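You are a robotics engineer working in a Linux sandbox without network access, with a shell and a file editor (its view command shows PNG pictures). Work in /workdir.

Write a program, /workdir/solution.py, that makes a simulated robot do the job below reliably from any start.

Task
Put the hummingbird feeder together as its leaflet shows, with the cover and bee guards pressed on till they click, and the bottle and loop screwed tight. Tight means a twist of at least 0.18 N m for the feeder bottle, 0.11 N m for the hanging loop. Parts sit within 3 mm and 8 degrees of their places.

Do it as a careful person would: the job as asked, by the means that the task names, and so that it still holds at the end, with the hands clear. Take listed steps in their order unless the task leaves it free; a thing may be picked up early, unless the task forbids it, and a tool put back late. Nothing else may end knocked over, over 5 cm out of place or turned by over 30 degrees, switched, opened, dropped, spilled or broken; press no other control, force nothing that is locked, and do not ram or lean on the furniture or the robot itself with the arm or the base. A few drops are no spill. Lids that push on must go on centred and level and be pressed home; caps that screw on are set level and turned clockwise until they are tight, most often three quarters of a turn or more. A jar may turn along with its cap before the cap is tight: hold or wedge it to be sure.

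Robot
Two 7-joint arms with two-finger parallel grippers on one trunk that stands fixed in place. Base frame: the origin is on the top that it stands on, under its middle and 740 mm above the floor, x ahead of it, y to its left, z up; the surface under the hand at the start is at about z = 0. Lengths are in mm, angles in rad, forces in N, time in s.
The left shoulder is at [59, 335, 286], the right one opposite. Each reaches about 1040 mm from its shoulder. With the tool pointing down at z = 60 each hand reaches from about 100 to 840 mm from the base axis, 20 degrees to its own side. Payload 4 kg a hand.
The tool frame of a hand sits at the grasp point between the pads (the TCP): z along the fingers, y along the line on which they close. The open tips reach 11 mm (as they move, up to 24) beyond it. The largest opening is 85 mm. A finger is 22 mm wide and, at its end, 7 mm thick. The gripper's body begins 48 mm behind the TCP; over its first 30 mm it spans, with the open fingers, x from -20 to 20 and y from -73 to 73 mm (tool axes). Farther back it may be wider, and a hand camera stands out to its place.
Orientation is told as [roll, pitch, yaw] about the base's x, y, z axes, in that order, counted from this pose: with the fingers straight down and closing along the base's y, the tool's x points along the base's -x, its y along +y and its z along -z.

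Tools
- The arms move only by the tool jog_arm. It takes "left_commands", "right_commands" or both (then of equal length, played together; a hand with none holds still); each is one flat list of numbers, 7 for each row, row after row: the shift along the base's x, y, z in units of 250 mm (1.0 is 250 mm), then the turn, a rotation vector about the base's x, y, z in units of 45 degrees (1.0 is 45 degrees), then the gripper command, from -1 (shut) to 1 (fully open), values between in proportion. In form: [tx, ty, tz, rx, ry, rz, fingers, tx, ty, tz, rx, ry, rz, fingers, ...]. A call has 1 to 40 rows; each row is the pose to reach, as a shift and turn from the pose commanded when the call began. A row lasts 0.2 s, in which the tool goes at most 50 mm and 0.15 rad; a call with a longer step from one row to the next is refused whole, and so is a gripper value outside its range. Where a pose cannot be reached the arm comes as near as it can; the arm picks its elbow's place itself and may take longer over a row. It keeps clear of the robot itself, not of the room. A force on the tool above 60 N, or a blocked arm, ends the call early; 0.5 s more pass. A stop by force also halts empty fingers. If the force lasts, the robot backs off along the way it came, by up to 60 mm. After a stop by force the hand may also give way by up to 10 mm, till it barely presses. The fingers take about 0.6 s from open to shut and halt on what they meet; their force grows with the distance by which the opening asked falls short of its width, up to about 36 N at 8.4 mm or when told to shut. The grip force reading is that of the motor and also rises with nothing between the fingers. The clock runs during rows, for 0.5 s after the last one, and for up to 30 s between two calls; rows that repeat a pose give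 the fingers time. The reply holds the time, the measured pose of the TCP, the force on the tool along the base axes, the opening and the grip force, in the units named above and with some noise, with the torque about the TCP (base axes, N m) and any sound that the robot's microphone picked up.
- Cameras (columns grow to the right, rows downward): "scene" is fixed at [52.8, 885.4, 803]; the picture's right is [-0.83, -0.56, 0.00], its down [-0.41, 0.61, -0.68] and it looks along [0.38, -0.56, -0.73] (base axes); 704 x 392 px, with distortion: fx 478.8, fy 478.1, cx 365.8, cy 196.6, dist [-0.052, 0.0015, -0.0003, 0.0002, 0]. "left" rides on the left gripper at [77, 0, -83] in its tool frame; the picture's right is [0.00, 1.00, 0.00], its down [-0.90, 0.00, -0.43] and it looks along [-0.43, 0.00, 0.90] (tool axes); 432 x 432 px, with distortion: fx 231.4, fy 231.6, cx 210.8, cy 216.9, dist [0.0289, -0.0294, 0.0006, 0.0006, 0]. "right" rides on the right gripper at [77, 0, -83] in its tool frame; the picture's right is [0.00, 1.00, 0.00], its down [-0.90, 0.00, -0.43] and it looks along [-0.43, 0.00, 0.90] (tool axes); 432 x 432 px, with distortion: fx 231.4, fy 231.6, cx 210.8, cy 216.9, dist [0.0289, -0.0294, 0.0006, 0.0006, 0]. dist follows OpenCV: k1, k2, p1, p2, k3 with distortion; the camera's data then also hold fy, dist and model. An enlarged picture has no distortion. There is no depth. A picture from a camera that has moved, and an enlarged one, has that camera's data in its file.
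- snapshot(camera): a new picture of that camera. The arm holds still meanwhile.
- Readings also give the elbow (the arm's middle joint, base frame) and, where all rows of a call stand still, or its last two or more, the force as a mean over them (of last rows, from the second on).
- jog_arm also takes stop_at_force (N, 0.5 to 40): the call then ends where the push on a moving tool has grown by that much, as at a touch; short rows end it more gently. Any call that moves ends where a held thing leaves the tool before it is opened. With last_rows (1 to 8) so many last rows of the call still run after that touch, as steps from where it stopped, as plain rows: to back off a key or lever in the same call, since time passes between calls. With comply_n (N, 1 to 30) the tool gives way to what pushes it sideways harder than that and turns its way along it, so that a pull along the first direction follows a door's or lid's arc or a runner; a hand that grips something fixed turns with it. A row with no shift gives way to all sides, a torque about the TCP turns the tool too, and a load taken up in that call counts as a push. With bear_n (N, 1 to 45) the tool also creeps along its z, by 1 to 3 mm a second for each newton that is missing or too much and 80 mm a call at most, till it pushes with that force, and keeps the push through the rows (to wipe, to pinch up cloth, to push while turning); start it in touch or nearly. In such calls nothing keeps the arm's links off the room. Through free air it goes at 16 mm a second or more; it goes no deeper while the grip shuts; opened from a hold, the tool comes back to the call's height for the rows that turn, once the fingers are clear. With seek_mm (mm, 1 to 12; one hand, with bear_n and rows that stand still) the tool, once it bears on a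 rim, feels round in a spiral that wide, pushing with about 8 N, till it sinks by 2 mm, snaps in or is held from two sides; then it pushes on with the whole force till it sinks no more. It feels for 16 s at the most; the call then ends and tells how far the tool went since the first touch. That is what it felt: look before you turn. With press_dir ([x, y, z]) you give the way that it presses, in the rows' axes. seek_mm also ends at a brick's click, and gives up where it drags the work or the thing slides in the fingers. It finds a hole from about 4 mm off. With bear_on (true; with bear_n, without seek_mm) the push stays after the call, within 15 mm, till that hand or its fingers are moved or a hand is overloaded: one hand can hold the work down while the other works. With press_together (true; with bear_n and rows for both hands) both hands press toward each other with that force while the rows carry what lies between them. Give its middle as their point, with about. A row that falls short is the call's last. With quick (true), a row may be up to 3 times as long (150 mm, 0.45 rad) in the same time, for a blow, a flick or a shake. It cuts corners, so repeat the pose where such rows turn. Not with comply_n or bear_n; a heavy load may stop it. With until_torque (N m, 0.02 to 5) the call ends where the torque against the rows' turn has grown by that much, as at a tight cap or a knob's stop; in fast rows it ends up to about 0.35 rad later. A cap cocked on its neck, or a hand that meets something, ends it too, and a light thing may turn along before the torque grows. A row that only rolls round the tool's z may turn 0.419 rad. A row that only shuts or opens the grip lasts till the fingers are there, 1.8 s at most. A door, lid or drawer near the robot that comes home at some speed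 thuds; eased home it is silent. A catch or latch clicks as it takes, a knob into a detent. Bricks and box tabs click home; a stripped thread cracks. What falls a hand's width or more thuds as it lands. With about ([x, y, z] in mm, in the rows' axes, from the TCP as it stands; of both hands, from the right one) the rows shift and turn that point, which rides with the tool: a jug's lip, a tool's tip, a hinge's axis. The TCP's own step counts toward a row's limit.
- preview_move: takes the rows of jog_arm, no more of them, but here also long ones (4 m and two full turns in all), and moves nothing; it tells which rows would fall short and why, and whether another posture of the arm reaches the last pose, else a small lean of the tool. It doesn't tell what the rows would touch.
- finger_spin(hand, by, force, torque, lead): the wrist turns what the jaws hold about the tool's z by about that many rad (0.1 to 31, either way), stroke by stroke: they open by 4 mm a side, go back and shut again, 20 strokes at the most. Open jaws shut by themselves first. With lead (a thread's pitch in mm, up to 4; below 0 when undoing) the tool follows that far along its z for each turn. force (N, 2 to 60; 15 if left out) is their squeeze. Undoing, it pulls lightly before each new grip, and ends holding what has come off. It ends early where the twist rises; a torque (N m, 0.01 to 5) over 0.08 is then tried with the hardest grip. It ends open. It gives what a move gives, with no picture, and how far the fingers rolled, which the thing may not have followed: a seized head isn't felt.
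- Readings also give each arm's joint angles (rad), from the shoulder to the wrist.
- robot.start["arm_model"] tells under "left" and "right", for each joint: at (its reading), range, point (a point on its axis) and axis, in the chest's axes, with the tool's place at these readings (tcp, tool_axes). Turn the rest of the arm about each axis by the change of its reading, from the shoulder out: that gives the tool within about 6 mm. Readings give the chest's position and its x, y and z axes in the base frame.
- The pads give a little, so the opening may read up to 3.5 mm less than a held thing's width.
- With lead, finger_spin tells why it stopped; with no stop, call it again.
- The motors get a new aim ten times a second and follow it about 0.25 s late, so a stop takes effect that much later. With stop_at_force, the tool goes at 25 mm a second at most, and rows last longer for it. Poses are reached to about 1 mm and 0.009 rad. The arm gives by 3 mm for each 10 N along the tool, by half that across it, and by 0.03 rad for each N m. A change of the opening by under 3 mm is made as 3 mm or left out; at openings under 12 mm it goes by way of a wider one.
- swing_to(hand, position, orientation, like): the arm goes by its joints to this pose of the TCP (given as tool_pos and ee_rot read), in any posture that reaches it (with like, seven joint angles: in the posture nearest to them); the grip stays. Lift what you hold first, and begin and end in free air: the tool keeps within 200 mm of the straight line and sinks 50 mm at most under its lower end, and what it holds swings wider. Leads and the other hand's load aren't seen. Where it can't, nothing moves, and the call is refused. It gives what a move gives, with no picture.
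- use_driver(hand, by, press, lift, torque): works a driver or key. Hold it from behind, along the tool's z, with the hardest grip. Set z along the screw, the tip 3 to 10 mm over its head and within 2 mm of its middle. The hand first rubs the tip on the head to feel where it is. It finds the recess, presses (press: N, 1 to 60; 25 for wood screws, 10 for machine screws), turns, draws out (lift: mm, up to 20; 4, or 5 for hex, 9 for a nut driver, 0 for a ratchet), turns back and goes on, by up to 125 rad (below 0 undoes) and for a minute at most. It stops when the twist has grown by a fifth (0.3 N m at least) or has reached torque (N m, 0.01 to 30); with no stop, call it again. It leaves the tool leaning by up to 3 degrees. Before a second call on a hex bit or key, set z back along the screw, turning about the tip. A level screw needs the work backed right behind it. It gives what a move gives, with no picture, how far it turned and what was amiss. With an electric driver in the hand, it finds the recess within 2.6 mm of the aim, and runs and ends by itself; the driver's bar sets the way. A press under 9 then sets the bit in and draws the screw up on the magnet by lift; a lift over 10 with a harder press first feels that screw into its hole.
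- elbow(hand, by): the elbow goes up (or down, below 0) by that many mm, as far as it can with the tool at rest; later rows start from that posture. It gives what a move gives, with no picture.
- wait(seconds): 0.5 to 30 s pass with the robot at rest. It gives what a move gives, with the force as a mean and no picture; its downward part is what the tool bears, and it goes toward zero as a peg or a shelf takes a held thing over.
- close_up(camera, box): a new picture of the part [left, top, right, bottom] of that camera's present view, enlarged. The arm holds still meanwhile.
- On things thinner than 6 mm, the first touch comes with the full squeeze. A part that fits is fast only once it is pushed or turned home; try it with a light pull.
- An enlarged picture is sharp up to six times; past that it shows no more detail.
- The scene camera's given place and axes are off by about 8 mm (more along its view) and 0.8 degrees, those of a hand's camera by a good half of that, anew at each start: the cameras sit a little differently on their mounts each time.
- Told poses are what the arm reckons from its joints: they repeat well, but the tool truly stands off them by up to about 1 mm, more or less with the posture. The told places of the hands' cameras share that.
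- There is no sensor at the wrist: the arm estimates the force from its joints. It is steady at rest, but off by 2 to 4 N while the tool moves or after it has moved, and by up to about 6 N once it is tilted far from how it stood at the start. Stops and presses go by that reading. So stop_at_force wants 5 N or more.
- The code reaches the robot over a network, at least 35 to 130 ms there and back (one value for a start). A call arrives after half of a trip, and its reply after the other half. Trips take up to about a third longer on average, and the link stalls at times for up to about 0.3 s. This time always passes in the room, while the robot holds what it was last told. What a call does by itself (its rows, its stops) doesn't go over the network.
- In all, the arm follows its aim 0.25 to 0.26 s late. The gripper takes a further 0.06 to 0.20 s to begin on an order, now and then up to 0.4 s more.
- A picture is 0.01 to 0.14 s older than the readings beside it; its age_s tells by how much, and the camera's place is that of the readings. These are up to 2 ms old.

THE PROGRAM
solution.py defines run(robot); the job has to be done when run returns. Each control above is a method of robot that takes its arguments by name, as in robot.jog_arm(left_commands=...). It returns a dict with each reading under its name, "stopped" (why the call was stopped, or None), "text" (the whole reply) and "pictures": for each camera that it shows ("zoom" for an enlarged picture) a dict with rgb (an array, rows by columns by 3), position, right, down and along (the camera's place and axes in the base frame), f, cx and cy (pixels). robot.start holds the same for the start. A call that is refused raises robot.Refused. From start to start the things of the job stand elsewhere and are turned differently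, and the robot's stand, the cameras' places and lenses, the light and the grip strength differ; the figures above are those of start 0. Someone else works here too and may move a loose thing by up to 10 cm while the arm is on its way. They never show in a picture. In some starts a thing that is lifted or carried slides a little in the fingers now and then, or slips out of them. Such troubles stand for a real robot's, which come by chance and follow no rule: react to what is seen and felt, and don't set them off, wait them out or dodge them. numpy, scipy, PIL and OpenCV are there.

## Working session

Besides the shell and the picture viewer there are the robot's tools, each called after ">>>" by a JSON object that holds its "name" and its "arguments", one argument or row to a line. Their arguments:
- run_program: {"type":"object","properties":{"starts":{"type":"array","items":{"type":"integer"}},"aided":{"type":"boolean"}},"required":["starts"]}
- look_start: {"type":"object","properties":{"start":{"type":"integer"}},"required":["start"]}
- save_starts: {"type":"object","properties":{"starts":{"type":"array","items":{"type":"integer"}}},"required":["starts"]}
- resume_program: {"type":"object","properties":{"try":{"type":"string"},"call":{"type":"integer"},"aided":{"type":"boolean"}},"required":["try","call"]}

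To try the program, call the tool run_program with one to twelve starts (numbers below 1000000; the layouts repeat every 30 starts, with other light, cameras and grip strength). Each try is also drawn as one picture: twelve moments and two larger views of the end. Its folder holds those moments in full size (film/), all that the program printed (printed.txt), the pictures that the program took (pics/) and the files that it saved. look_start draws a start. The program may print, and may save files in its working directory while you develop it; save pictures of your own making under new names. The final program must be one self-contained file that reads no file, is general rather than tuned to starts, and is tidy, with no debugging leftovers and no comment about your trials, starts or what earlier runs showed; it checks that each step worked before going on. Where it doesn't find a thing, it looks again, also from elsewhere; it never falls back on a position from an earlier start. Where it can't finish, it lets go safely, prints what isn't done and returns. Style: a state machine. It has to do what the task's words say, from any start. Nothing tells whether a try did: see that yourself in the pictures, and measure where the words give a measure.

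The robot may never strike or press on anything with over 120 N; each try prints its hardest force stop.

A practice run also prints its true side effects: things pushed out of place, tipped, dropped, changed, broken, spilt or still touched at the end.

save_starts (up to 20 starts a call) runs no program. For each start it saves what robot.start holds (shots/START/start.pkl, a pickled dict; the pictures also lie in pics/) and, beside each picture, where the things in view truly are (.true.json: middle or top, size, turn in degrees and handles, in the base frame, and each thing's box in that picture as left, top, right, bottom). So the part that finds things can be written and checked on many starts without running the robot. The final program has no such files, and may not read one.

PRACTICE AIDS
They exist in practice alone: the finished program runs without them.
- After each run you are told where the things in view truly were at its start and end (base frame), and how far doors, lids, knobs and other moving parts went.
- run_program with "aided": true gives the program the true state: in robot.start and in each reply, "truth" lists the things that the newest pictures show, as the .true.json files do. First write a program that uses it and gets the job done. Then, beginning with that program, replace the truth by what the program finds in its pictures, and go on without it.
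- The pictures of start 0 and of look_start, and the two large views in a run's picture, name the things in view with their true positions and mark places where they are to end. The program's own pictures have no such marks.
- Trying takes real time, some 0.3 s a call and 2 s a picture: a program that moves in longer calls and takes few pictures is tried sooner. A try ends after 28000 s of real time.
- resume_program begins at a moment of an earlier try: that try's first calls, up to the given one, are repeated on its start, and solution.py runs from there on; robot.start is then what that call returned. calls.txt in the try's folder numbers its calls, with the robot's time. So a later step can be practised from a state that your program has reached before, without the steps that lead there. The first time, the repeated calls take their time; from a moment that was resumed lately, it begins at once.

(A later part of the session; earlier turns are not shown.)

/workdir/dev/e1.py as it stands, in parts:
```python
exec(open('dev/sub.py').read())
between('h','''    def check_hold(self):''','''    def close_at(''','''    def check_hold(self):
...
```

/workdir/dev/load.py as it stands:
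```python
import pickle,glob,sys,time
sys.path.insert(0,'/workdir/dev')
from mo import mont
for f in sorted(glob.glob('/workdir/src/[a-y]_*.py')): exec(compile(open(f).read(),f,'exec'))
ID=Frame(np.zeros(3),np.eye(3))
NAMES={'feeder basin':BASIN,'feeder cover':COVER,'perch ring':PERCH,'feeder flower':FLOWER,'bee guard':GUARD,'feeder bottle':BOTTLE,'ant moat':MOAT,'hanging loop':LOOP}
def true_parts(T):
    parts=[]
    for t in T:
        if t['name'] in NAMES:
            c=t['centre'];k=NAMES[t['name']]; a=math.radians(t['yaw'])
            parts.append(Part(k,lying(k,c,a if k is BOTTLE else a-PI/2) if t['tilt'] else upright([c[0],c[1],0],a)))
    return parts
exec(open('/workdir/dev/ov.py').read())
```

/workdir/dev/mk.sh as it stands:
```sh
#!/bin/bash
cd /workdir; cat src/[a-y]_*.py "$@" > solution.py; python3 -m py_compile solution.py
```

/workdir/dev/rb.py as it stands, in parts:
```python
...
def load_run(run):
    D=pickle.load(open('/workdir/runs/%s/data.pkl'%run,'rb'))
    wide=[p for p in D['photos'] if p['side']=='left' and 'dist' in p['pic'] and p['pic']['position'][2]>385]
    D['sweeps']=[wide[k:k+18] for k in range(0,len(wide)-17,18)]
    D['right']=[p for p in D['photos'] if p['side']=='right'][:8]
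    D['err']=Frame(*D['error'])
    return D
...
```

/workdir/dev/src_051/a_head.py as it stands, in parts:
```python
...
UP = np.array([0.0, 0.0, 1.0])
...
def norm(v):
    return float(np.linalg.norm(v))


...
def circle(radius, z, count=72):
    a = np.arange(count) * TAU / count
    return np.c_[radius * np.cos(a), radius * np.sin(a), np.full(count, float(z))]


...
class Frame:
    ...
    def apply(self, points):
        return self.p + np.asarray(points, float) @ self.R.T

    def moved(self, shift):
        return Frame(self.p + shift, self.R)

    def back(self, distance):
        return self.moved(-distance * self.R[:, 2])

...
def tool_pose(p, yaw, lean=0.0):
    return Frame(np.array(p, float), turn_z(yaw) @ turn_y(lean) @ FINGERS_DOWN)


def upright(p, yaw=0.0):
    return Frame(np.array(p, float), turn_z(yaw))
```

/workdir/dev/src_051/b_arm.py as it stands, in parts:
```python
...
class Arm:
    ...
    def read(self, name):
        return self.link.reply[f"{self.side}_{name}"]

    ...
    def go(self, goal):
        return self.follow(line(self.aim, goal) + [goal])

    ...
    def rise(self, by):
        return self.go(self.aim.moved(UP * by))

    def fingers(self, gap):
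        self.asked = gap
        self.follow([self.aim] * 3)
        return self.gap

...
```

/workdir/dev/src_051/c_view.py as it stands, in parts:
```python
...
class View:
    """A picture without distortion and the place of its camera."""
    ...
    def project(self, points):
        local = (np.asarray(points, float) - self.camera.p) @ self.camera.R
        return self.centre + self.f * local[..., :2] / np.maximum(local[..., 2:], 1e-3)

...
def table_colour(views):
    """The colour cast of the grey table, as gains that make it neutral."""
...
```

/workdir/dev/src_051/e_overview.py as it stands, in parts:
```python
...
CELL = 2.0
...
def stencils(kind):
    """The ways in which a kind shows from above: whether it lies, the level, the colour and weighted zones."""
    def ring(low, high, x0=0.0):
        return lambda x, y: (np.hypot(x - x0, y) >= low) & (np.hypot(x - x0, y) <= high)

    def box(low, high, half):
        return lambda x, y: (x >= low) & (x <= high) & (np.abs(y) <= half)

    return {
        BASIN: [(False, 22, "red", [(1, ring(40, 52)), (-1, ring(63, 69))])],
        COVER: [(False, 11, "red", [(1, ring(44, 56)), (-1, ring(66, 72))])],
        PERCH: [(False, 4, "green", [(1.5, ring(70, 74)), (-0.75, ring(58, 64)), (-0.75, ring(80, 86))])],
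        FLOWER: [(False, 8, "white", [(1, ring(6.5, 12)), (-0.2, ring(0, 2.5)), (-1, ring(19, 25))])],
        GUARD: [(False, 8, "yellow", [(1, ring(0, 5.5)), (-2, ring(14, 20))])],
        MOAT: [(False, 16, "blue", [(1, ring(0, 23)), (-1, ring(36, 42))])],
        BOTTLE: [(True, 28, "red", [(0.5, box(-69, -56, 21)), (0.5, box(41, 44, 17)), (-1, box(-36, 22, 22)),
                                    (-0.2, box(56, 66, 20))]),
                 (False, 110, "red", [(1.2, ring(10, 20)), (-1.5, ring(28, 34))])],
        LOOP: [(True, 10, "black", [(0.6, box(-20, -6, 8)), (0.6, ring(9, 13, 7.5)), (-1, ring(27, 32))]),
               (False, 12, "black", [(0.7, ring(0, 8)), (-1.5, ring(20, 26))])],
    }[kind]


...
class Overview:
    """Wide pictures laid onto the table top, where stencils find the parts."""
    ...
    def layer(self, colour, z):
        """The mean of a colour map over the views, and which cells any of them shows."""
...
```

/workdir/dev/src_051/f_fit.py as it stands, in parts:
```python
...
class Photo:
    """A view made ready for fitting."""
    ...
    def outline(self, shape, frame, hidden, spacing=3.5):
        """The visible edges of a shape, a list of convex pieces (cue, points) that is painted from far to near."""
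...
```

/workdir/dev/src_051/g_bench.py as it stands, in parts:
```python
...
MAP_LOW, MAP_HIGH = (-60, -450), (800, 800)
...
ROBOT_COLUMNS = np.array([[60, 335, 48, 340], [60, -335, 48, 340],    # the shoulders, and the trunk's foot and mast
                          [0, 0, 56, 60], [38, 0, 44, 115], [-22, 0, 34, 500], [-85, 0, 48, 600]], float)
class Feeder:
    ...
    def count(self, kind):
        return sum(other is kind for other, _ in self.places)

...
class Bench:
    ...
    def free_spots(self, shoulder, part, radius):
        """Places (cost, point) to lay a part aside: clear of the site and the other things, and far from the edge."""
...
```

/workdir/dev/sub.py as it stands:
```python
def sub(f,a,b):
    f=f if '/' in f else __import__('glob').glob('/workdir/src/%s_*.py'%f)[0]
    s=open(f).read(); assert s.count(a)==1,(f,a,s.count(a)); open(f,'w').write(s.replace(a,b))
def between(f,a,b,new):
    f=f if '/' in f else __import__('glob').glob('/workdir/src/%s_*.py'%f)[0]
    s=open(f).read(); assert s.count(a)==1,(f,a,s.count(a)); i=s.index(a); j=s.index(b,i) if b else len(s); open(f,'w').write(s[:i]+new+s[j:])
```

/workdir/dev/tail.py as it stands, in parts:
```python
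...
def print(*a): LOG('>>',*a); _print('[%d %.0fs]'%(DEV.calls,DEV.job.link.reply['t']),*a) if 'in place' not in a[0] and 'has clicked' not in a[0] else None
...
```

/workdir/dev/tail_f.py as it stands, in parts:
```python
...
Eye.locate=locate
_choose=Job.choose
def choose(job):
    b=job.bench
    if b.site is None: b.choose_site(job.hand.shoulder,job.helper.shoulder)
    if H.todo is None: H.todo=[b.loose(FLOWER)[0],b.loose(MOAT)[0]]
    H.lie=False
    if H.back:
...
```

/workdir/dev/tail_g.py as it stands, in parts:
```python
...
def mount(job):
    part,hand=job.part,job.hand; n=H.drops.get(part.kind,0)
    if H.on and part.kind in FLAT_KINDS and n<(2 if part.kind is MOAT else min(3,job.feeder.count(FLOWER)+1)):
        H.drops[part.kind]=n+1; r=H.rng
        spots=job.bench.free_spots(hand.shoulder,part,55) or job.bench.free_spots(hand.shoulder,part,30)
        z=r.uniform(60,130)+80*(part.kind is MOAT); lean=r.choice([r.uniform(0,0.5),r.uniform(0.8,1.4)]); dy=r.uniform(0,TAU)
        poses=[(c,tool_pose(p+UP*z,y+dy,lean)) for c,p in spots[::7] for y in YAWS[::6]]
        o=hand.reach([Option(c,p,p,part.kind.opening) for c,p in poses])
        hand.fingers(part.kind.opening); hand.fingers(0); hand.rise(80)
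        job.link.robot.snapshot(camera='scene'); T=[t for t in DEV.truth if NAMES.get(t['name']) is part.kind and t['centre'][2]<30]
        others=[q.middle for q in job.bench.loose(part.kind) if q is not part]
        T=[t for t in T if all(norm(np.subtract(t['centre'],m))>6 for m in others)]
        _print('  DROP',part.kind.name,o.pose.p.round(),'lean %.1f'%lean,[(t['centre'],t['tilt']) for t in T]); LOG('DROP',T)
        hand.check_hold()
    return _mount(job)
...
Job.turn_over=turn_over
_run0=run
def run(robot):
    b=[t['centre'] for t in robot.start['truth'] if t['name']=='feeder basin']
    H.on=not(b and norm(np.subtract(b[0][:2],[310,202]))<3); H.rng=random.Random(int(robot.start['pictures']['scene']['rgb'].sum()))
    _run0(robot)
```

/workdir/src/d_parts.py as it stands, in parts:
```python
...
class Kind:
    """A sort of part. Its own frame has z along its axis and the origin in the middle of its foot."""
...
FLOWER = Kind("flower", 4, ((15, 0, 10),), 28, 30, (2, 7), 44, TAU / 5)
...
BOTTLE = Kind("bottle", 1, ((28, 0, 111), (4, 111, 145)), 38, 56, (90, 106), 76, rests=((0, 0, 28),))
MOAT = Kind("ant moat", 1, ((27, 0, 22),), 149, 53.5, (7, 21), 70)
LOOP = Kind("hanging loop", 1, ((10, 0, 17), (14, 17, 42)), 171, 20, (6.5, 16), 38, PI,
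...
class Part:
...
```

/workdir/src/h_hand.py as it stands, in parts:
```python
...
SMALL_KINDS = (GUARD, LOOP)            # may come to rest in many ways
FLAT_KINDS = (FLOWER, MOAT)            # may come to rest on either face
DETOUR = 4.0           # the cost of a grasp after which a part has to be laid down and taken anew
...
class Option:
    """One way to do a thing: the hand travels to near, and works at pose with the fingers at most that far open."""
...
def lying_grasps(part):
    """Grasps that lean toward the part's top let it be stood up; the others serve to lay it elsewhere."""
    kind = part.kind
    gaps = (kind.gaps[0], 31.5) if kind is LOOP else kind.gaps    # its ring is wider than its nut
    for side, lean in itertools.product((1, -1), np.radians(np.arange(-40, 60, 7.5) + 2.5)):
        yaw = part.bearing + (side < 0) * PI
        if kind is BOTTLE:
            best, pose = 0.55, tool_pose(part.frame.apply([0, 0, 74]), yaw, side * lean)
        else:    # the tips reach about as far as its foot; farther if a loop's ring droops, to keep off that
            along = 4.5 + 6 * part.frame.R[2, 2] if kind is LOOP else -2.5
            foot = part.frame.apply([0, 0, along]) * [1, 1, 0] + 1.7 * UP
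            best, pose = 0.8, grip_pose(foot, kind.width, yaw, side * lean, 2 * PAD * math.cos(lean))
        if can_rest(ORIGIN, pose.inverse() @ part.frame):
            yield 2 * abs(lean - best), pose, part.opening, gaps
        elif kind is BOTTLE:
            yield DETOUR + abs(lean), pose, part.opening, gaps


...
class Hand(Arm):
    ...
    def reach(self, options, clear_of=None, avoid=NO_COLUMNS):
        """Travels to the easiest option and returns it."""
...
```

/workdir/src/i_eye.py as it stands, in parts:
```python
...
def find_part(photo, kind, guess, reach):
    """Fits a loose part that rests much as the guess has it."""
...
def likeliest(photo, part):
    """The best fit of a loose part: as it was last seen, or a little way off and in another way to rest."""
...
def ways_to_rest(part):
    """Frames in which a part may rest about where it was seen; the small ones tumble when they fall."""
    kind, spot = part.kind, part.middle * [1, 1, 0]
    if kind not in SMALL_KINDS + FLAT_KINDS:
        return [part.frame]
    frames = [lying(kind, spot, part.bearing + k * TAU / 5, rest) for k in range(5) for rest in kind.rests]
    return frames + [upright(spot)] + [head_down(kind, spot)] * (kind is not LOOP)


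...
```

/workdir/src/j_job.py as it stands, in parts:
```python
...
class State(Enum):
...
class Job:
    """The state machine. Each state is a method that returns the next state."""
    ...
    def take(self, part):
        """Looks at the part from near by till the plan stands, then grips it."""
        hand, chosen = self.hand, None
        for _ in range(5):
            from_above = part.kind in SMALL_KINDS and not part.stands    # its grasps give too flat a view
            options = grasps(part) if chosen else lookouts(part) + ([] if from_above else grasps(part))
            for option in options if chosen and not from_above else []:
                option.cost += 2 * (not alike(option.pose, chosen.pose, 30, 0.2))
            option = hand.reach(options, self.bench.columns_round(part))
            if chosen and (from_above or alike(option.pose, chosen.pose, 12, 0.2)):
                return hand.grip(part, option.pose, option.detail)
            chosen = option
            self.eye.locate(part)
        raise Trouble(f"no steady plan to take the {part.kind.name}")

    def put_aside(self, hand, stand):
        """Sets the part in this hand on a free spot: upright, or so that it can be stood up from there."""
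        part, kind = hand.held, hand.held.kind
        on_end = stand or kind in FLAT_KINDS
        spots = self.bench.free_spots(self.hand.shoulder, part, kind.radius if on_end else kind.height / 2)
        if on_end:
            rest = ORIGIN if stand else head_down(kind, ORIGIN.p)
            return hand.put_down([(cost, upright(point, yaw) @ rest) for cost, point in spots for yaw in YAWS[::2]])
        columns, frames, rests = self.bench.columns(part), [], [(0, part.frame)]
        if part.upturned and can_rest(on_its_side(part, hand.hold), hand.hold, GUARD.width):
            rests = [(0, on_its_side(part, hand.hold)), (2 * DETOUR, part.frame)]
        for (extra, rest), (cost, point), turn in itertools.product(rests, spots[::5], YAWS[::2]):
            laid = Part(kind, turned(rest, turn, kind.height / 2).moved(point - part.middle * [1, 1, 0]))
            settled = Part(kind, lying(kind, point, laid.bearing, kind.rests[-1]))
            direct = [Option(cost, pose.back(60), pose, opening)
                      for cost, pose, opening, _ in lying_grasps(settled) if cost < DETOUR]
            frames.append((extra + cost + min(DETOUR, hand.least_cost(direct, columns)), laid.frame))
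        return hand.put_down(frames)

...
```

```bash
cd /workdir && n=$(grep -n "steps farther" runs/053_start31/log.txt | head -1 | cut -d: -f1); sed -n "$((n-12)),$((n+10))p" runs/053_start31/log.txt | cut -c1-210; echo; n=$(grep -n "good hold" runs/053_start102/log.txt | head -1 | cut -d: -f1); sed -n "$((n-12)),$((n+26))p" runs/053_start102/log.txt | cut -c1-180; for s in 34 37; do grep "DROP\|map ant" runs/053_start$s/log.txt | tail -6 | cut -c1-260; done
```

```text
  #255 t381 l jog 3  [211.4, 31.0, 72.3] F [-1.3, 3.2, -0.8] g 43.7 J [-2.5 -1.  -2.8  1.8 -0.8  1.5  3.1]
  #256 t383 l jog 3  [211.3, 31.0, 72.3] F [-1.2, 3.2, -0.9] g 0.0 J [-2.5 -1.  -2.8  1.8 -0.8  1.5  3.1]
  #257 t384 l jog 3  [211.5, 30.6, 152.0] F [-0.4, 2.4, -1.6] g 0.0 J [-2.5 -0.8 -2.8  1.8 -0.8  1.6  3. ]
DROP [{'name': 'feeder flower', 'centre': [138.0, 2.0, 5.0], 'size': [30.0, 30.0, 10.0], 'yaw': 15.0, 'tilt': 0, 'foot_top_z': [0.0, 10.0]}]
>> mount: the flower has slipped out of the fingers
== RECOVER flower real 561
  #259 t386 l jog 2  [211.5, 30.6, 151.9] F [-0.4, 2.4, -1.5] g 0.0 J [-2.5 -0.8 -2.8  1.8 -0.8  1.6  3. ]
  #260 t387 l jog 3  [211.5, 30.6, 151.9] F [-0.4, 2.4, -1.6] g 14.1 J [-2.5 -0.8 -2.8  1.8 -0.8  1.6  3. ]
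  #261 t388 l jog 3  [211.3, 31.2, 222.2] F [0.1, 0.4, -2.0] g 14.1 J [-2.5 -0.7 -2.8  1.8 -0.7  1.7  2.8]
== SURVEY flower real 565
  #262 t391 l jog 13  [211.2, 30.5, 370.3] F [-0.1, 0.5, -1.4] g 84.7 J [-1.7 -0.1 -2.7  1.6 -0.   1.5  1.8]
  #263 t400 l jog 40  [542.3, 533.1, 369.2] F [-2.2, 0.4, -0.7] g 84.7 J [-3.1 -0.9 -1.5  0.9 -1.   2.  -1.7] left hand out of reach, approached as far as the arm can: row 40 (row 40: joint 1 at its end (1 is a
  #264 REFUSED jog_arm row 1 steps farther than a row can; nothing moved
>> survey: row 1 steps farther than a row can; nothing moved
== RECOVER flower real 574
== SURVEY flower real 574
  #265 t401 l jog 1  [542.2, 532.7, 369.9] F [-1.2, 0.9, -1.1] g 84.7 J [-3.1 -0.8 -1.6  0.9 -0.9  2.  -1.7]
  #266 t402 l jog 5  [541.9, 534.3, 370.3] F [-1.7, 0.8, -0.8] g 84.7 J [-3.1 -0.8 -1.6  0.9 -0.9  2.  -1.7] left hand out of reach, approached as far as the arm can: row 1 (row 1: joint 1 at its end (1 is at t
  #267 t403 l elb 0  [542.0, 534.3, 370.4] F [-1.8, 0.9, -0.8] g 85.1 J [-3.1 -0.8 -1.6  0.9 -0.9  2.  -1.7]
  #269 t405 l jog 4  [531.3, 496.6, 370.1] F [-2.3, 2.8, -0.7] g 84.7 J [-2.9 -0.8 -1.6  1.  -0.8  1.9 -2. ]
  #270 t406 l elb 0  [531.2, 496.6, 370.2] F [-2.7, 0.8, -0.3] g 84.7 J [-3.  -0.6 -2.1  1.  -0.5  1.8 -2.2]
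  #272 t408 l jog 4  [594.1, 408.8, 369.6] F [-1.2, 3.0, 0.1] g 84.7 J [-3.  -0.7 -2.2  0.9 -0.6  1.8 -2.3]
  #274 t410 l jog 4  [558.5, 308.3, 370.5] F [-0.6, 2.5, 0.0] g 84.7 J [-2.7 -0.6 -2.1  1.  -0.5  1.7 -2.2]

== FETCH flower real 556
  #272 t356 l jog 13  [375.7, 386.5, 90.9] F [-1.5, 0.4, 2.3] g 43.5 J [ 0.1  0.4  0.4  2.2 -0.3  0.5 -1.1]
   reached left [376.  386.   25.6] twist -1.75 lean -0 cost 0.0
   fit #273.24 sup 0.98 len 119 reach 8 [375.6 385.1   0. ] moved [-0.4 -0.9  0. ] yaw 11.6 0.0s
   located flower [375.6 385.1   5. ] yaw 12 up 1.0 T [376.0, 385.0, 5.0] d=[ 0.4 -0.1  0. ] yaw -97.0 tilt 0 z [0.0, 10.0]
  #275 t358 l jog 2  [375.5, 385.7, 90.7] F [-2.0, 1.0, 2.5] g 43.5 J [ 0.1  0.4  0.4  2.2 -0.3  0.5 -1.1]
   reached left [375.6 385.1  25.6] twist -1.74 lean -0 cost 0.0
  #276 t358 l jog 2  [374.9, 385.2, 67.7] F [-1.8, 0.2, 1.3] g 43.5 J [ 0.1  0.5  0.4  2.3 -0.4  0.5 -1. ]
  #277 t362 l jog 15 st8 [375.8, 385.8, 24.9] F [-0.1, 0.9, 0.5] g 43.5 J [ 0.   0.6  0.2  2.3 -0.4  0.3 -1. ]
  #278 t364 l jog 3  [376.0, 385.7, 25.6] F [-0.4, 0.8, 0.0] g 0.0 J [ 0.   0.6  0.2  2.3 -0.4  0.3 -1. ]
  #279 t365 l jog 3  [376.0, 385.7, 25.6] F [-0.4, 0.9, 0.1] g 44.5 J [ 0.   0.6  0.2  2.3 -0.4  0.3 -1. ]
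  #280 t366 l jog 3  [375.3, 385.3, 75.6] F [-0.7, 1.1, 0.7] g 44.5 J [ 0.1  0.5  0.4  2.2 -0.3  0.5 -1. ]
>> fetch: the fingers did not get a good hold of the flower
== RECOVER flower real 568
== CHOOSE flower real 568
== FETCH flower real 568
  #282 t371 l jog 22  [146.2, 188.4, 86.0] F [0.1, -0.2, 1.0] g 44.5 J [ 0.7  0.5 -0.4  2.3  0.2  0.8 -0.3]
   reached left [132.3 212.   27.7] twist -3.17 lean -26 cost 2.9
   fit #283.25 sup 1.00 len 105 reach 8 [130.1 217.6   0. ] moved [0.1 1.6 0. ] yaw 18.7 0.0s
   located flower [130.1 217.6   5. ] yaw 19 up 1.0 T [130.0, 218.0, 5.0] d=[-0.1  0.4  0. ] yaw 126.0 tilt 0 z [0.0, 10.0]
  #285 t372 l jog 2  [147.1, 188.9, 86.2] F [-0.2, -0.1, 0.9] g 44.5 J [ 0.7  0.5 -0.4  2.3  0.2  0.8 -0.2]
   reached left [132.4 213.7  27.7] twist -3.18 lean -26 cost 2.9
  #286 t374 l jog 2  [141.5, 198.5, 65.6] F [-0.8, 0.7, 1.2] g 44.5 J [ 0.7  0.6 -0.4  2.4  0.2  0.7 -0.3]
  #287 t377 l jog 15 st8 [132.7, 213.9, 27.1] F [-1.0, -1.8, 0.2] g 44.5 J [ 0.8  0.7 -0.3  2.4  0.3  0.5 -0.3]
  #288 t379 l jog 3  [132.3, 213.9, 28.4] F [-0.6, -1.1, 0.1] g 30.1 J [ 0.8  0.7 -0.3  2.4  0.3  0.5 -0.4]
  #290 t381 l jog 9  [263.3, 58.5, 78.4] F [-2.5, -0.2, 0.2] g 30.1 J [ 0.7  0.8 -0.3  1.7  0.2  1.1 -0.2]
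   reached left [263.1  58.3  31.4] twist -3.06 lean -26 cost 0.6
  #291 t382 l jog 2  [263.2, 59.1, 50.3] F [-1.1, -0.6, 2.0] g 0.0 J [ 0.7  0.8 -0.3  1.8  0.2  1.1 -0.2] stopped in row 2 (left hand): the held thing left the tool; the commanded 
  #292 t385 l jog 13 st6 [263.0, 59.2, 26.3] F [-0.4, -0.1, 7.3] g 0.0 J [ 0.7  0.8 -0.3  1.8  0.2  1.  -0.3]
     foot [259.9  62.3  -2.1]
>> fetch: the flower has slipped out of the fingers
== RECOVER flower real 587
  #293 t386 l jog 2  [263.0, 59.2, 26.3] F [0.0, -0.6, 2.0] g 0.0 J [ 0.7  0.8 -0.3  1.8  0.2  1.  -0.2]
  #294 t388 l jog 3  [263.1, 59.2, 26.6] F [0.7, -0.5, 2.4] g 14.1 J [ 0.7  0.8 -0.3  1.8  0.2  1.  -0.2]
  #295 t389 l jog 3  [263.1, 59.2, 96.3] F [-0.2, 1.9, 0.2] g 14.1 J [ 0.7  0.7 -0.3  1.7  0.2  1.2 -0.2]
== SURVEY flower real 591
  #296 t391 l jog 9  [263.2, 59.6, 370.3] F [0.8, -0.7, -0.3] g 85.1 J [ 0.6  0.1 -0.4  1.6  0.   1.5 -0.1]
  #297 t398 l jog 31  [475.7, 674.3, 370.1] F [-0.9, 0.1, -0.7] g 85.1 J [-0.4  0.6  0.7  0.9 -0.4  1.7 -2.4]
  #299 t399 l jog 4  [498.6, 569.1, 369.9] F [0.6, 0.6, -0.6] g 85.1 J [-0.2  0.5  0.6  1.1 -0.3  1.6 -2.4]
DROP [{'name': 'feeder flower', 'centre': [316.0, 543.0, 5.0], 'size': [30.0, 30.0, 10.0], 'yaw': 154.0, 'tilt': 0, 'foot_top_z': [0.0, 10.0]}]
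   map ant moat [464. 300.  11.] 
DROP [{'name': 'feeder flower', 'centre': [511.0, 409.0, 5.0], 'size': [30.0, 30.0, 10.0], 'yaw': 133.0, 'tilt': 0, 'foot_top_z': [0.0, 10.0]}]
   map ant moat [464. 300.  11.] 
DROP [{'name': 'ant moat', 'centre': [395.0, 337.0, 24.0], 'size': [51.0, 54.0, 22.0], 'yaw': -101.0, 'tilt': 83, 'foot_top_z': [-14.0, 62.0]}]
   map ant moat [394. 338.  11.] 
DROP [{'name': 'ant moat', 'centre': [372.0, 319.0, 11.0], 'size': [51.0, 54.0, 22.0], 'yaw': 23.0, 'tilt': 0, 'foot_top_z': [0.0, 22.0]}]
   map ant moat [372. 320.  11.] 
DROP [{'name': 'ant moat', 'centre': [399.0, 327.0, 24.0], 'size': [51.0, 54.0, 22.0], 'yaw': 33.0, 'tilt': 83, 'foot_top_z': [-11.0, 59.0]}]
   map ant moat [400. 328.  11.] 
   map ant moat [400. 326.  11.] 
   map ant moat [400. 328.  11.] 
```

```bash
cd /workdir && grep "l jog" runs/053_start31/log.txt | awk 'NR%25==0' | sed 's/.*J \[/[/' | cut -c1-40 | tr '\n' ' '; echo; python - <<'E'
exec(open('dev/sub.py').read())
sub('d','''MOAT = Kind("ant moat", 1, ((27, 0, 22),), 149, 53.5, (7, 21), 70)''','''MOAT = Kind("ant moat", 1, ((27, 0, 22),), 149, 53.5, (7, 21), 70, rests=((0, 0.125, 25),))''')
E
cat > dev/mview.py <<'E'
exec(open('/workdir/dev/rb.py').read())
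ims=[]
for run in ('053_start34','053_start37'):
    D=load_run(run)
    for p in D['photos']:
        T=[t for t in p['truth'] if t['name']=='ant moat' and 60<t['tilt']<120]
        if not T or p['side']!='left' or p['pic']['position'][2]>385: continue
        t=T[0]; ph=Photo(View(p['pic'],D['err'],p['gap']),D['gains']); spot=np.r_[t['centre'][:2],0]
        print(run,p['call'],t['centre'],t['yaw'],[round(find_part(ph,MOAT,g,22).support,2) for g in ways_to_rest(Part(MOAT,upright(spot)))])
        f=likeliest(ph,Part(MOAT,upright(spot))); q=Part(MOAT,f.frame); print('   ',f.support,q.middle,math.degrees(q.bearing))
        o=ph.outline(MOAT.shape,f.frame,ph.hand); px=ph.view.project(f.frame.apply(o.points))
        n=len(ph.rgb); k=440/n; im=cv2.resize(ph.view.rgb[...,::-1],(440,440),interpolation=cv2.INTER_CUBIC)
        for a in px: cv2.circle(im,tuple(np.round((a+.5)*k-.5).astype(int)),1,(0,0,255),-1)
        ims.append(im)
    for k in (-1,):
        views=[View(p['pic'],D['err']) for p in D['sweeps'][k]]
        ov=Overview(views,table_colour(views),MAP_LOW,MAP_HIGH,ROBOT_COLUMNS[:1])
        c=np.round((np.array(t['centre'][:2])-ov.low)/CELL).astype(int)
        L=[ov.layer('blue',z)[0][c[1]-27:c[1]+28,c[0]-27:c[0]+28] for z in (16,25,32,40)]
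        L=np.vstack([np.hstack(L[:2]),np.hstack(L[2:])]); ims.append(cv2.cvtColor(cv2.resize(np.uint8(L*255),(440,440),interpolation=cv2.INTER_NEAREST),cv2.COLOR_GRAY2BGR))
ims+= [ims[0]*0]*(6-len(ims))
cv2.imwrite('dev/a.png',np.vstack([np.hstack(ims[:3]),np.hstack(ims[3:6])]))
E
python dev/mview.py
```

```text
[ 0.7  0.3  0.1  2.  -0.   0.9  1.2] [ 0.4  0.5  0.2  2.4 -0.3  0.3 -1.7] [ 0.6  0.6 -0.6  0.9  0.3  1.7 -2.8] [-2.2 -0.5 -2.5  2.2 -0.6  0.6  0.1] hea [-2.5 -1.  -2.8  1.8 -0.8  1.5  3.1] [-2.6  0.2 -1.9  1.8  0.2  1.4 -0.3] [ 1.8  0.7  0.4  1.6  0.5  1.4 -2.4] [ 0.4  0.6  0.4  2.2 -1.7  1.8  2.8] [ 1.8  0.7  0.3  1.7  0.4  1.3 -2.5] [ 0.9  0.5 -0.1  2.1  0.1  0.5  0.1] [ 0.6  0.7  0.   1.9 -0.   0.6  0.2] [ 0.6  0.7 -0.1  1.5  0.1  0.9  0.3] [-0.1  0.8  0.1  1.5  0.3  1.3  0.6] [ 1.5  0.6  1.4  2.1 -0.7  1.  -1.7] [ 1.5  0.8  1.5  2.1 -0.9  1.2 -1.4] Rm  [ 1.   0.6  0.8  0.9 -0.5  1.8 -2.4] [-0.1  0.8  1.3  0.9 -0.8  1.9 -2.2] [ 0.4  0.3 -0.1  2.   0.   0.9  0.4] [ 0.9  0.6  0.1  0.9 -0.1  1.7 -2.6] [-0.7  0.7 -0.5  2.1  0.7  0.5 -0.2] [ 1.5  0.6  1.6  2.  -0.7  1.2  0.1] [ 1.5  0.7  1.7  2.  -0.8  1.3 -0.4] 
053_start34 810 [395.0, 337.0, 24.0] -101.0 [np.float64(0.48), np.float64(0.41), np.float64(0.88), np.float64(0.88), np.float64(0.46), np.float64(0.27), np.float64(0.33)]
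    0.875 [395.7 338.6  25. ] 179.15674174349462
053_start37 944 [399.0, 327.0, 24.0] 33.0 [np.float64(1.0), np.float64(0.33), np.float64(0.31), np.float64(0.34), np.float64(0.99), np.float64(0.25), np.float64(0.24)]
    0.9853479853479854 [399.6 326.   25. ] -58.664155172957656
053_start37 1098 [399.0, 327.0, 24.0] 33.0 [np.float64(0.97), np.float64(0.34), np.float64(0.29), np.float64(0.27), np.float64(0.97), np.float64(0.3), np.float64(0.24)]
    0.9666666666666667 [399.9 327.2  25. ] -59.920174279636974
053_start37 1177 [399.0, 327.0, 24.0] 33.0 [np.float64(1.0), np.float64(0.29), np.float64(0.25), np.float64(0.29), np.float64(1.0), np.float64(0.25), np.float64(0.2)]
    1.0 [399.8 327.2  25. ] -59.602019304249204
```

View /workdir/dev/a.png

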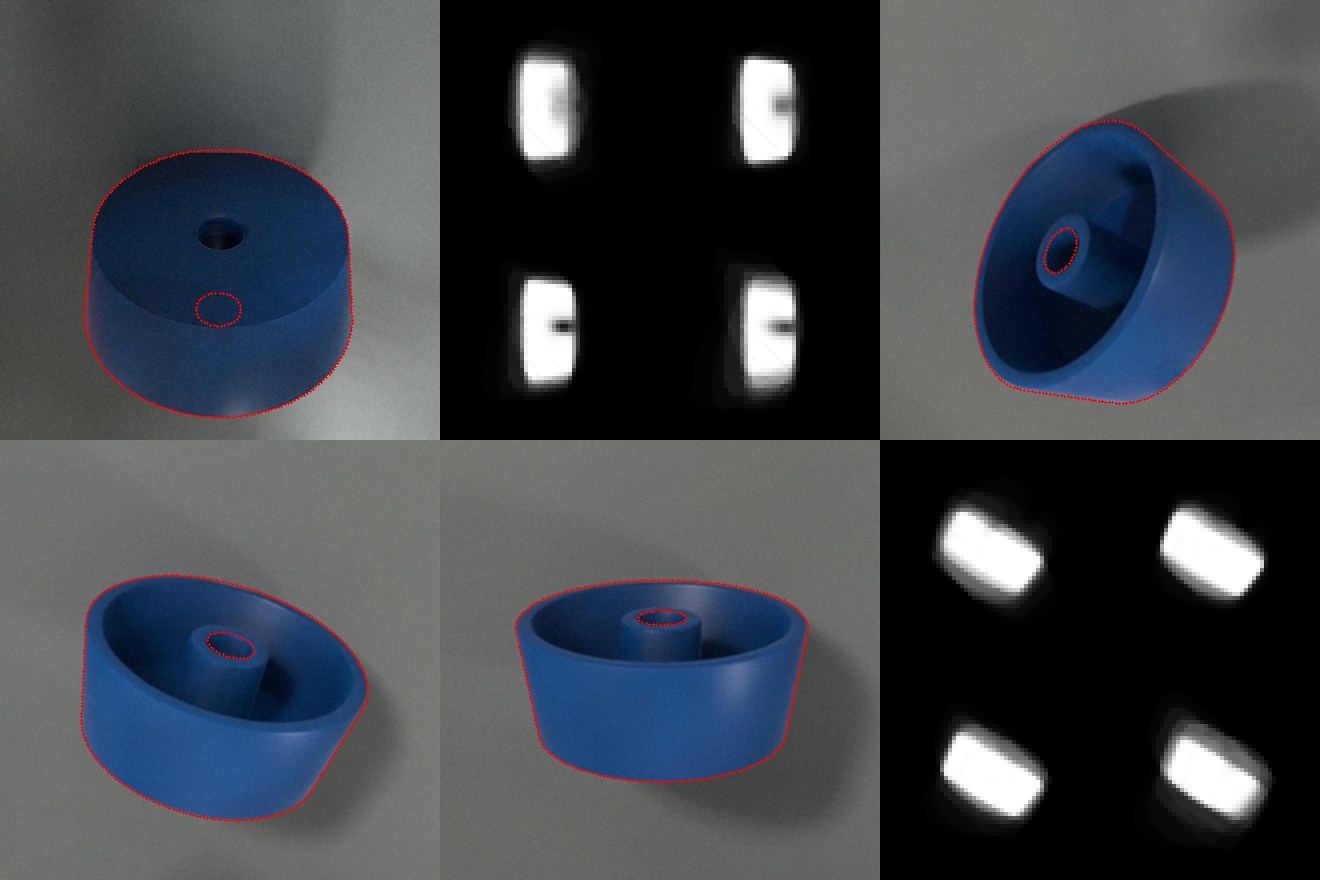

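```bash
cd /workdir && python - <<'E'
exec(open('dev/sub.py').read())
sub('e','''        MOAT: [(False, 16, "blue", [(1, ring(0, 23)), (-1, ring(36, 42))])],
''','''        MOAT: [(False, 16, "blue", [(1, ring(0, 23)), (-1, ring(36, 42))]),
               (True, 25, "blue", [(0.8, box(-9, 9, 21)), (-0.4, box(-28, -20, 14)), (-0.4, box(20, 28, 14)),
                                   (-1, ring(36, 42))])],
''')
sub('h','''        else:    # the tips reach about''','''        elif kind is MOAT:
            best, pose = 0.8, tool_pose(part.frame.apply([0, 0, 21]), yaw, side * lean).back(10)
        else:    # the tips reach about''')
sub('h','''        elif kind is BOTTLE:
            yield DETOUR''','''        elif kind not in SMALL_KINDS:
            yield DETOUR''')
sub('j','''        on_end = stand or kind in FLAT_KINDS
        spots = self.bench.free_spots(self.hand.shoulder, part, kind.radius if on_end else kind.height / 2)
        if on_end:
''','''        radius = max(kind.radius, 0 if stand else kind.height / 2)
        spots = self.bench.free_spots(self.hand.shoulder, part, radius)
        if stand or kind in FLAT_KINDS and part.upside_down:
''')
sub('j','''            from_above = part.kind in SMALL_KINDS and not part.stands    # its grasps give too flat a view
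''','''            from_above = part.kind is not BOTTLE and not part.stands    # its grasps give too flat a view
''')
sub('i','''    """Frames in which a part may rest about where it was seen; the small ones tumble when they fall."""''','''    """Frames in which a part may rest about where it was seen; the light ones tumble when they fall."""''')
s=open('dev/tail_g.py').read()
s=s.replace("part.kind in FLAT_KINDS and n<(2 if part.kind is MOAT else min(3,job.feeder.count(FLOWER)+1))","part.kind is MOAT and n<3")
s=s.replace("z=r.uniform(60,130)+80*(part.kind is MOAT); lean=r.choice([r.uniform(0,0.5),r.uniform(0.8,1.4)])","z,lean=(r.uniform(45,52),r.uniform(1.35,1.45)) if n!=1 else (r.uniform(140,210),r.uniform(0,0.4))")
s=s.replace("hand.fingers(part.kind.opening); hand.fingers(0); hand.rise(80)","hand.fingers(part.kind.opening); hand.rise(80); hand.fingers(0)")
s=s.replace("o=hand.reach([Option(c,p,p,part.kind.opening) for c,p in poses])","o=hand.reach([Option(c,p.moved(UP*60),p,part.kind.opening) for c,p in poses]); hand.go(o.pose)")
s=s.replace("H.on=not(b and norm(np.subtract(b[0][:2],[310,202]))<3)","H.on=True")
s=s.replace("_run0=run","""_choose=Job.choose
def choose(job):
    if job.feeder.count(MOAT) and not job.owed: return State.FINISH
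    return _choose(job)
Job.choose=choose
_run0=run""")
open('dev/tail_g.py','w').write(s)
E
dev/mk.sh dev/tail.py dev/tail_g.py; awk 'length>120' src/*.py; cat dev/ov.py | head -30; ls dev/*.py
```

```text
def overlay(ph,shape,fr,hidden=None,size=520,text=''):
    hidden=ph.hand if hidden is None else hidden
    s=size/ph.rgb.shape[0]; im=cv2.resize(ph.view.rgb[...,::-1],None,fx=s,fy=s,interpolation=cv2.INTER_CUBIC).copy()
    o=ph.outline(shape,fr,hidden)
    if len(o):
        px=ph.view.project(fr.apply(o.points)); sc=ph.view.scale(fr.apply(o.points).mean(0)); off,there=ph.edges(o,px,max(2,round(.5*sc))); ok=there&(np.abs(off)<max(1.3,.45*sc))
        for p,k in zip(px,ok): cv2.circle(im,tuple(np.round(((p+.5)*s-.5)*4).astype(int)),4,(0,255,0) if k else (255,0,255),-1,cv2.LINE_AA,2)
    cv2.putText(im,text,(3,14),0,0.45,(0,255,255),1); return im
dev/cal.py
dev/clean_049.py
dev/e1.py
dev/e2.py
dev/e3.py
dev/e_collect.py
dev/e_survey.py
dev/fgrid.py
dev/fset.py
dev/ftest.py
dev/fview.py
dev/geo.py
dev/gset.py
dev/gtest.py
dev/joints.py
dev/lay.py
dev/lib0.py
dev/load.py
dev/maps.py
dev/mo.py
dev/mont.py
dev/mview.py
dev/ov.py
dev/raw.py
dev/rb.py
dev/sheet.py
dev/solution_029.py
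dev/st.py
dev/sub.py
dev/t1.py
dev/t10.py
dev/t11.py
dev/t12.py
dev/t13.py
dev/t14.py
dev/t15.py
dev/t16.py
dev/t17.py
dev/t18.py
dev/t19.py
dev/t2.py
dev/t20.py
dev/t21.py
dev/t22.py
dev/t23.py
dev/t24.py
dev/t25.py
dev/t26.py
dev/t27.py
dev/t28.py
dev/t29.py
dev/t3.py
dev/t4.py
dev/t40.py
dev/t41.py
dev/t42.py
dev/t43.py
dev/t44.py
dev/t45.py
dev/t46.py
dev/t47.py
dev/t48.py
dev/t49.py
dev/t5.py
dev/t50.py
dev/t6.py
dev/t7.py
dev/t8.py
dev/t9.py
dev/tail.py
dev/tail_chaos.py
dev/tail_d.py
dev/tail_f.py
dev/tail_g.py
dev/tail_j.py
dev/tail_leaf.py
dev/tail_loop.py
dev/tail_r.py
dev/tail_u.py
dev/tr.py
dev/x1.py
dev/x10.py
dev/x11.py
dev/x12.py
dev/x13.py
dev/x14.py
dev/x2.py
dev/x3.py
dev/x4.py
dev/x5.py
dev/x6.py
dev/x7.py
dev/x8.py
dev/x9.py
dev/x_head.py
```

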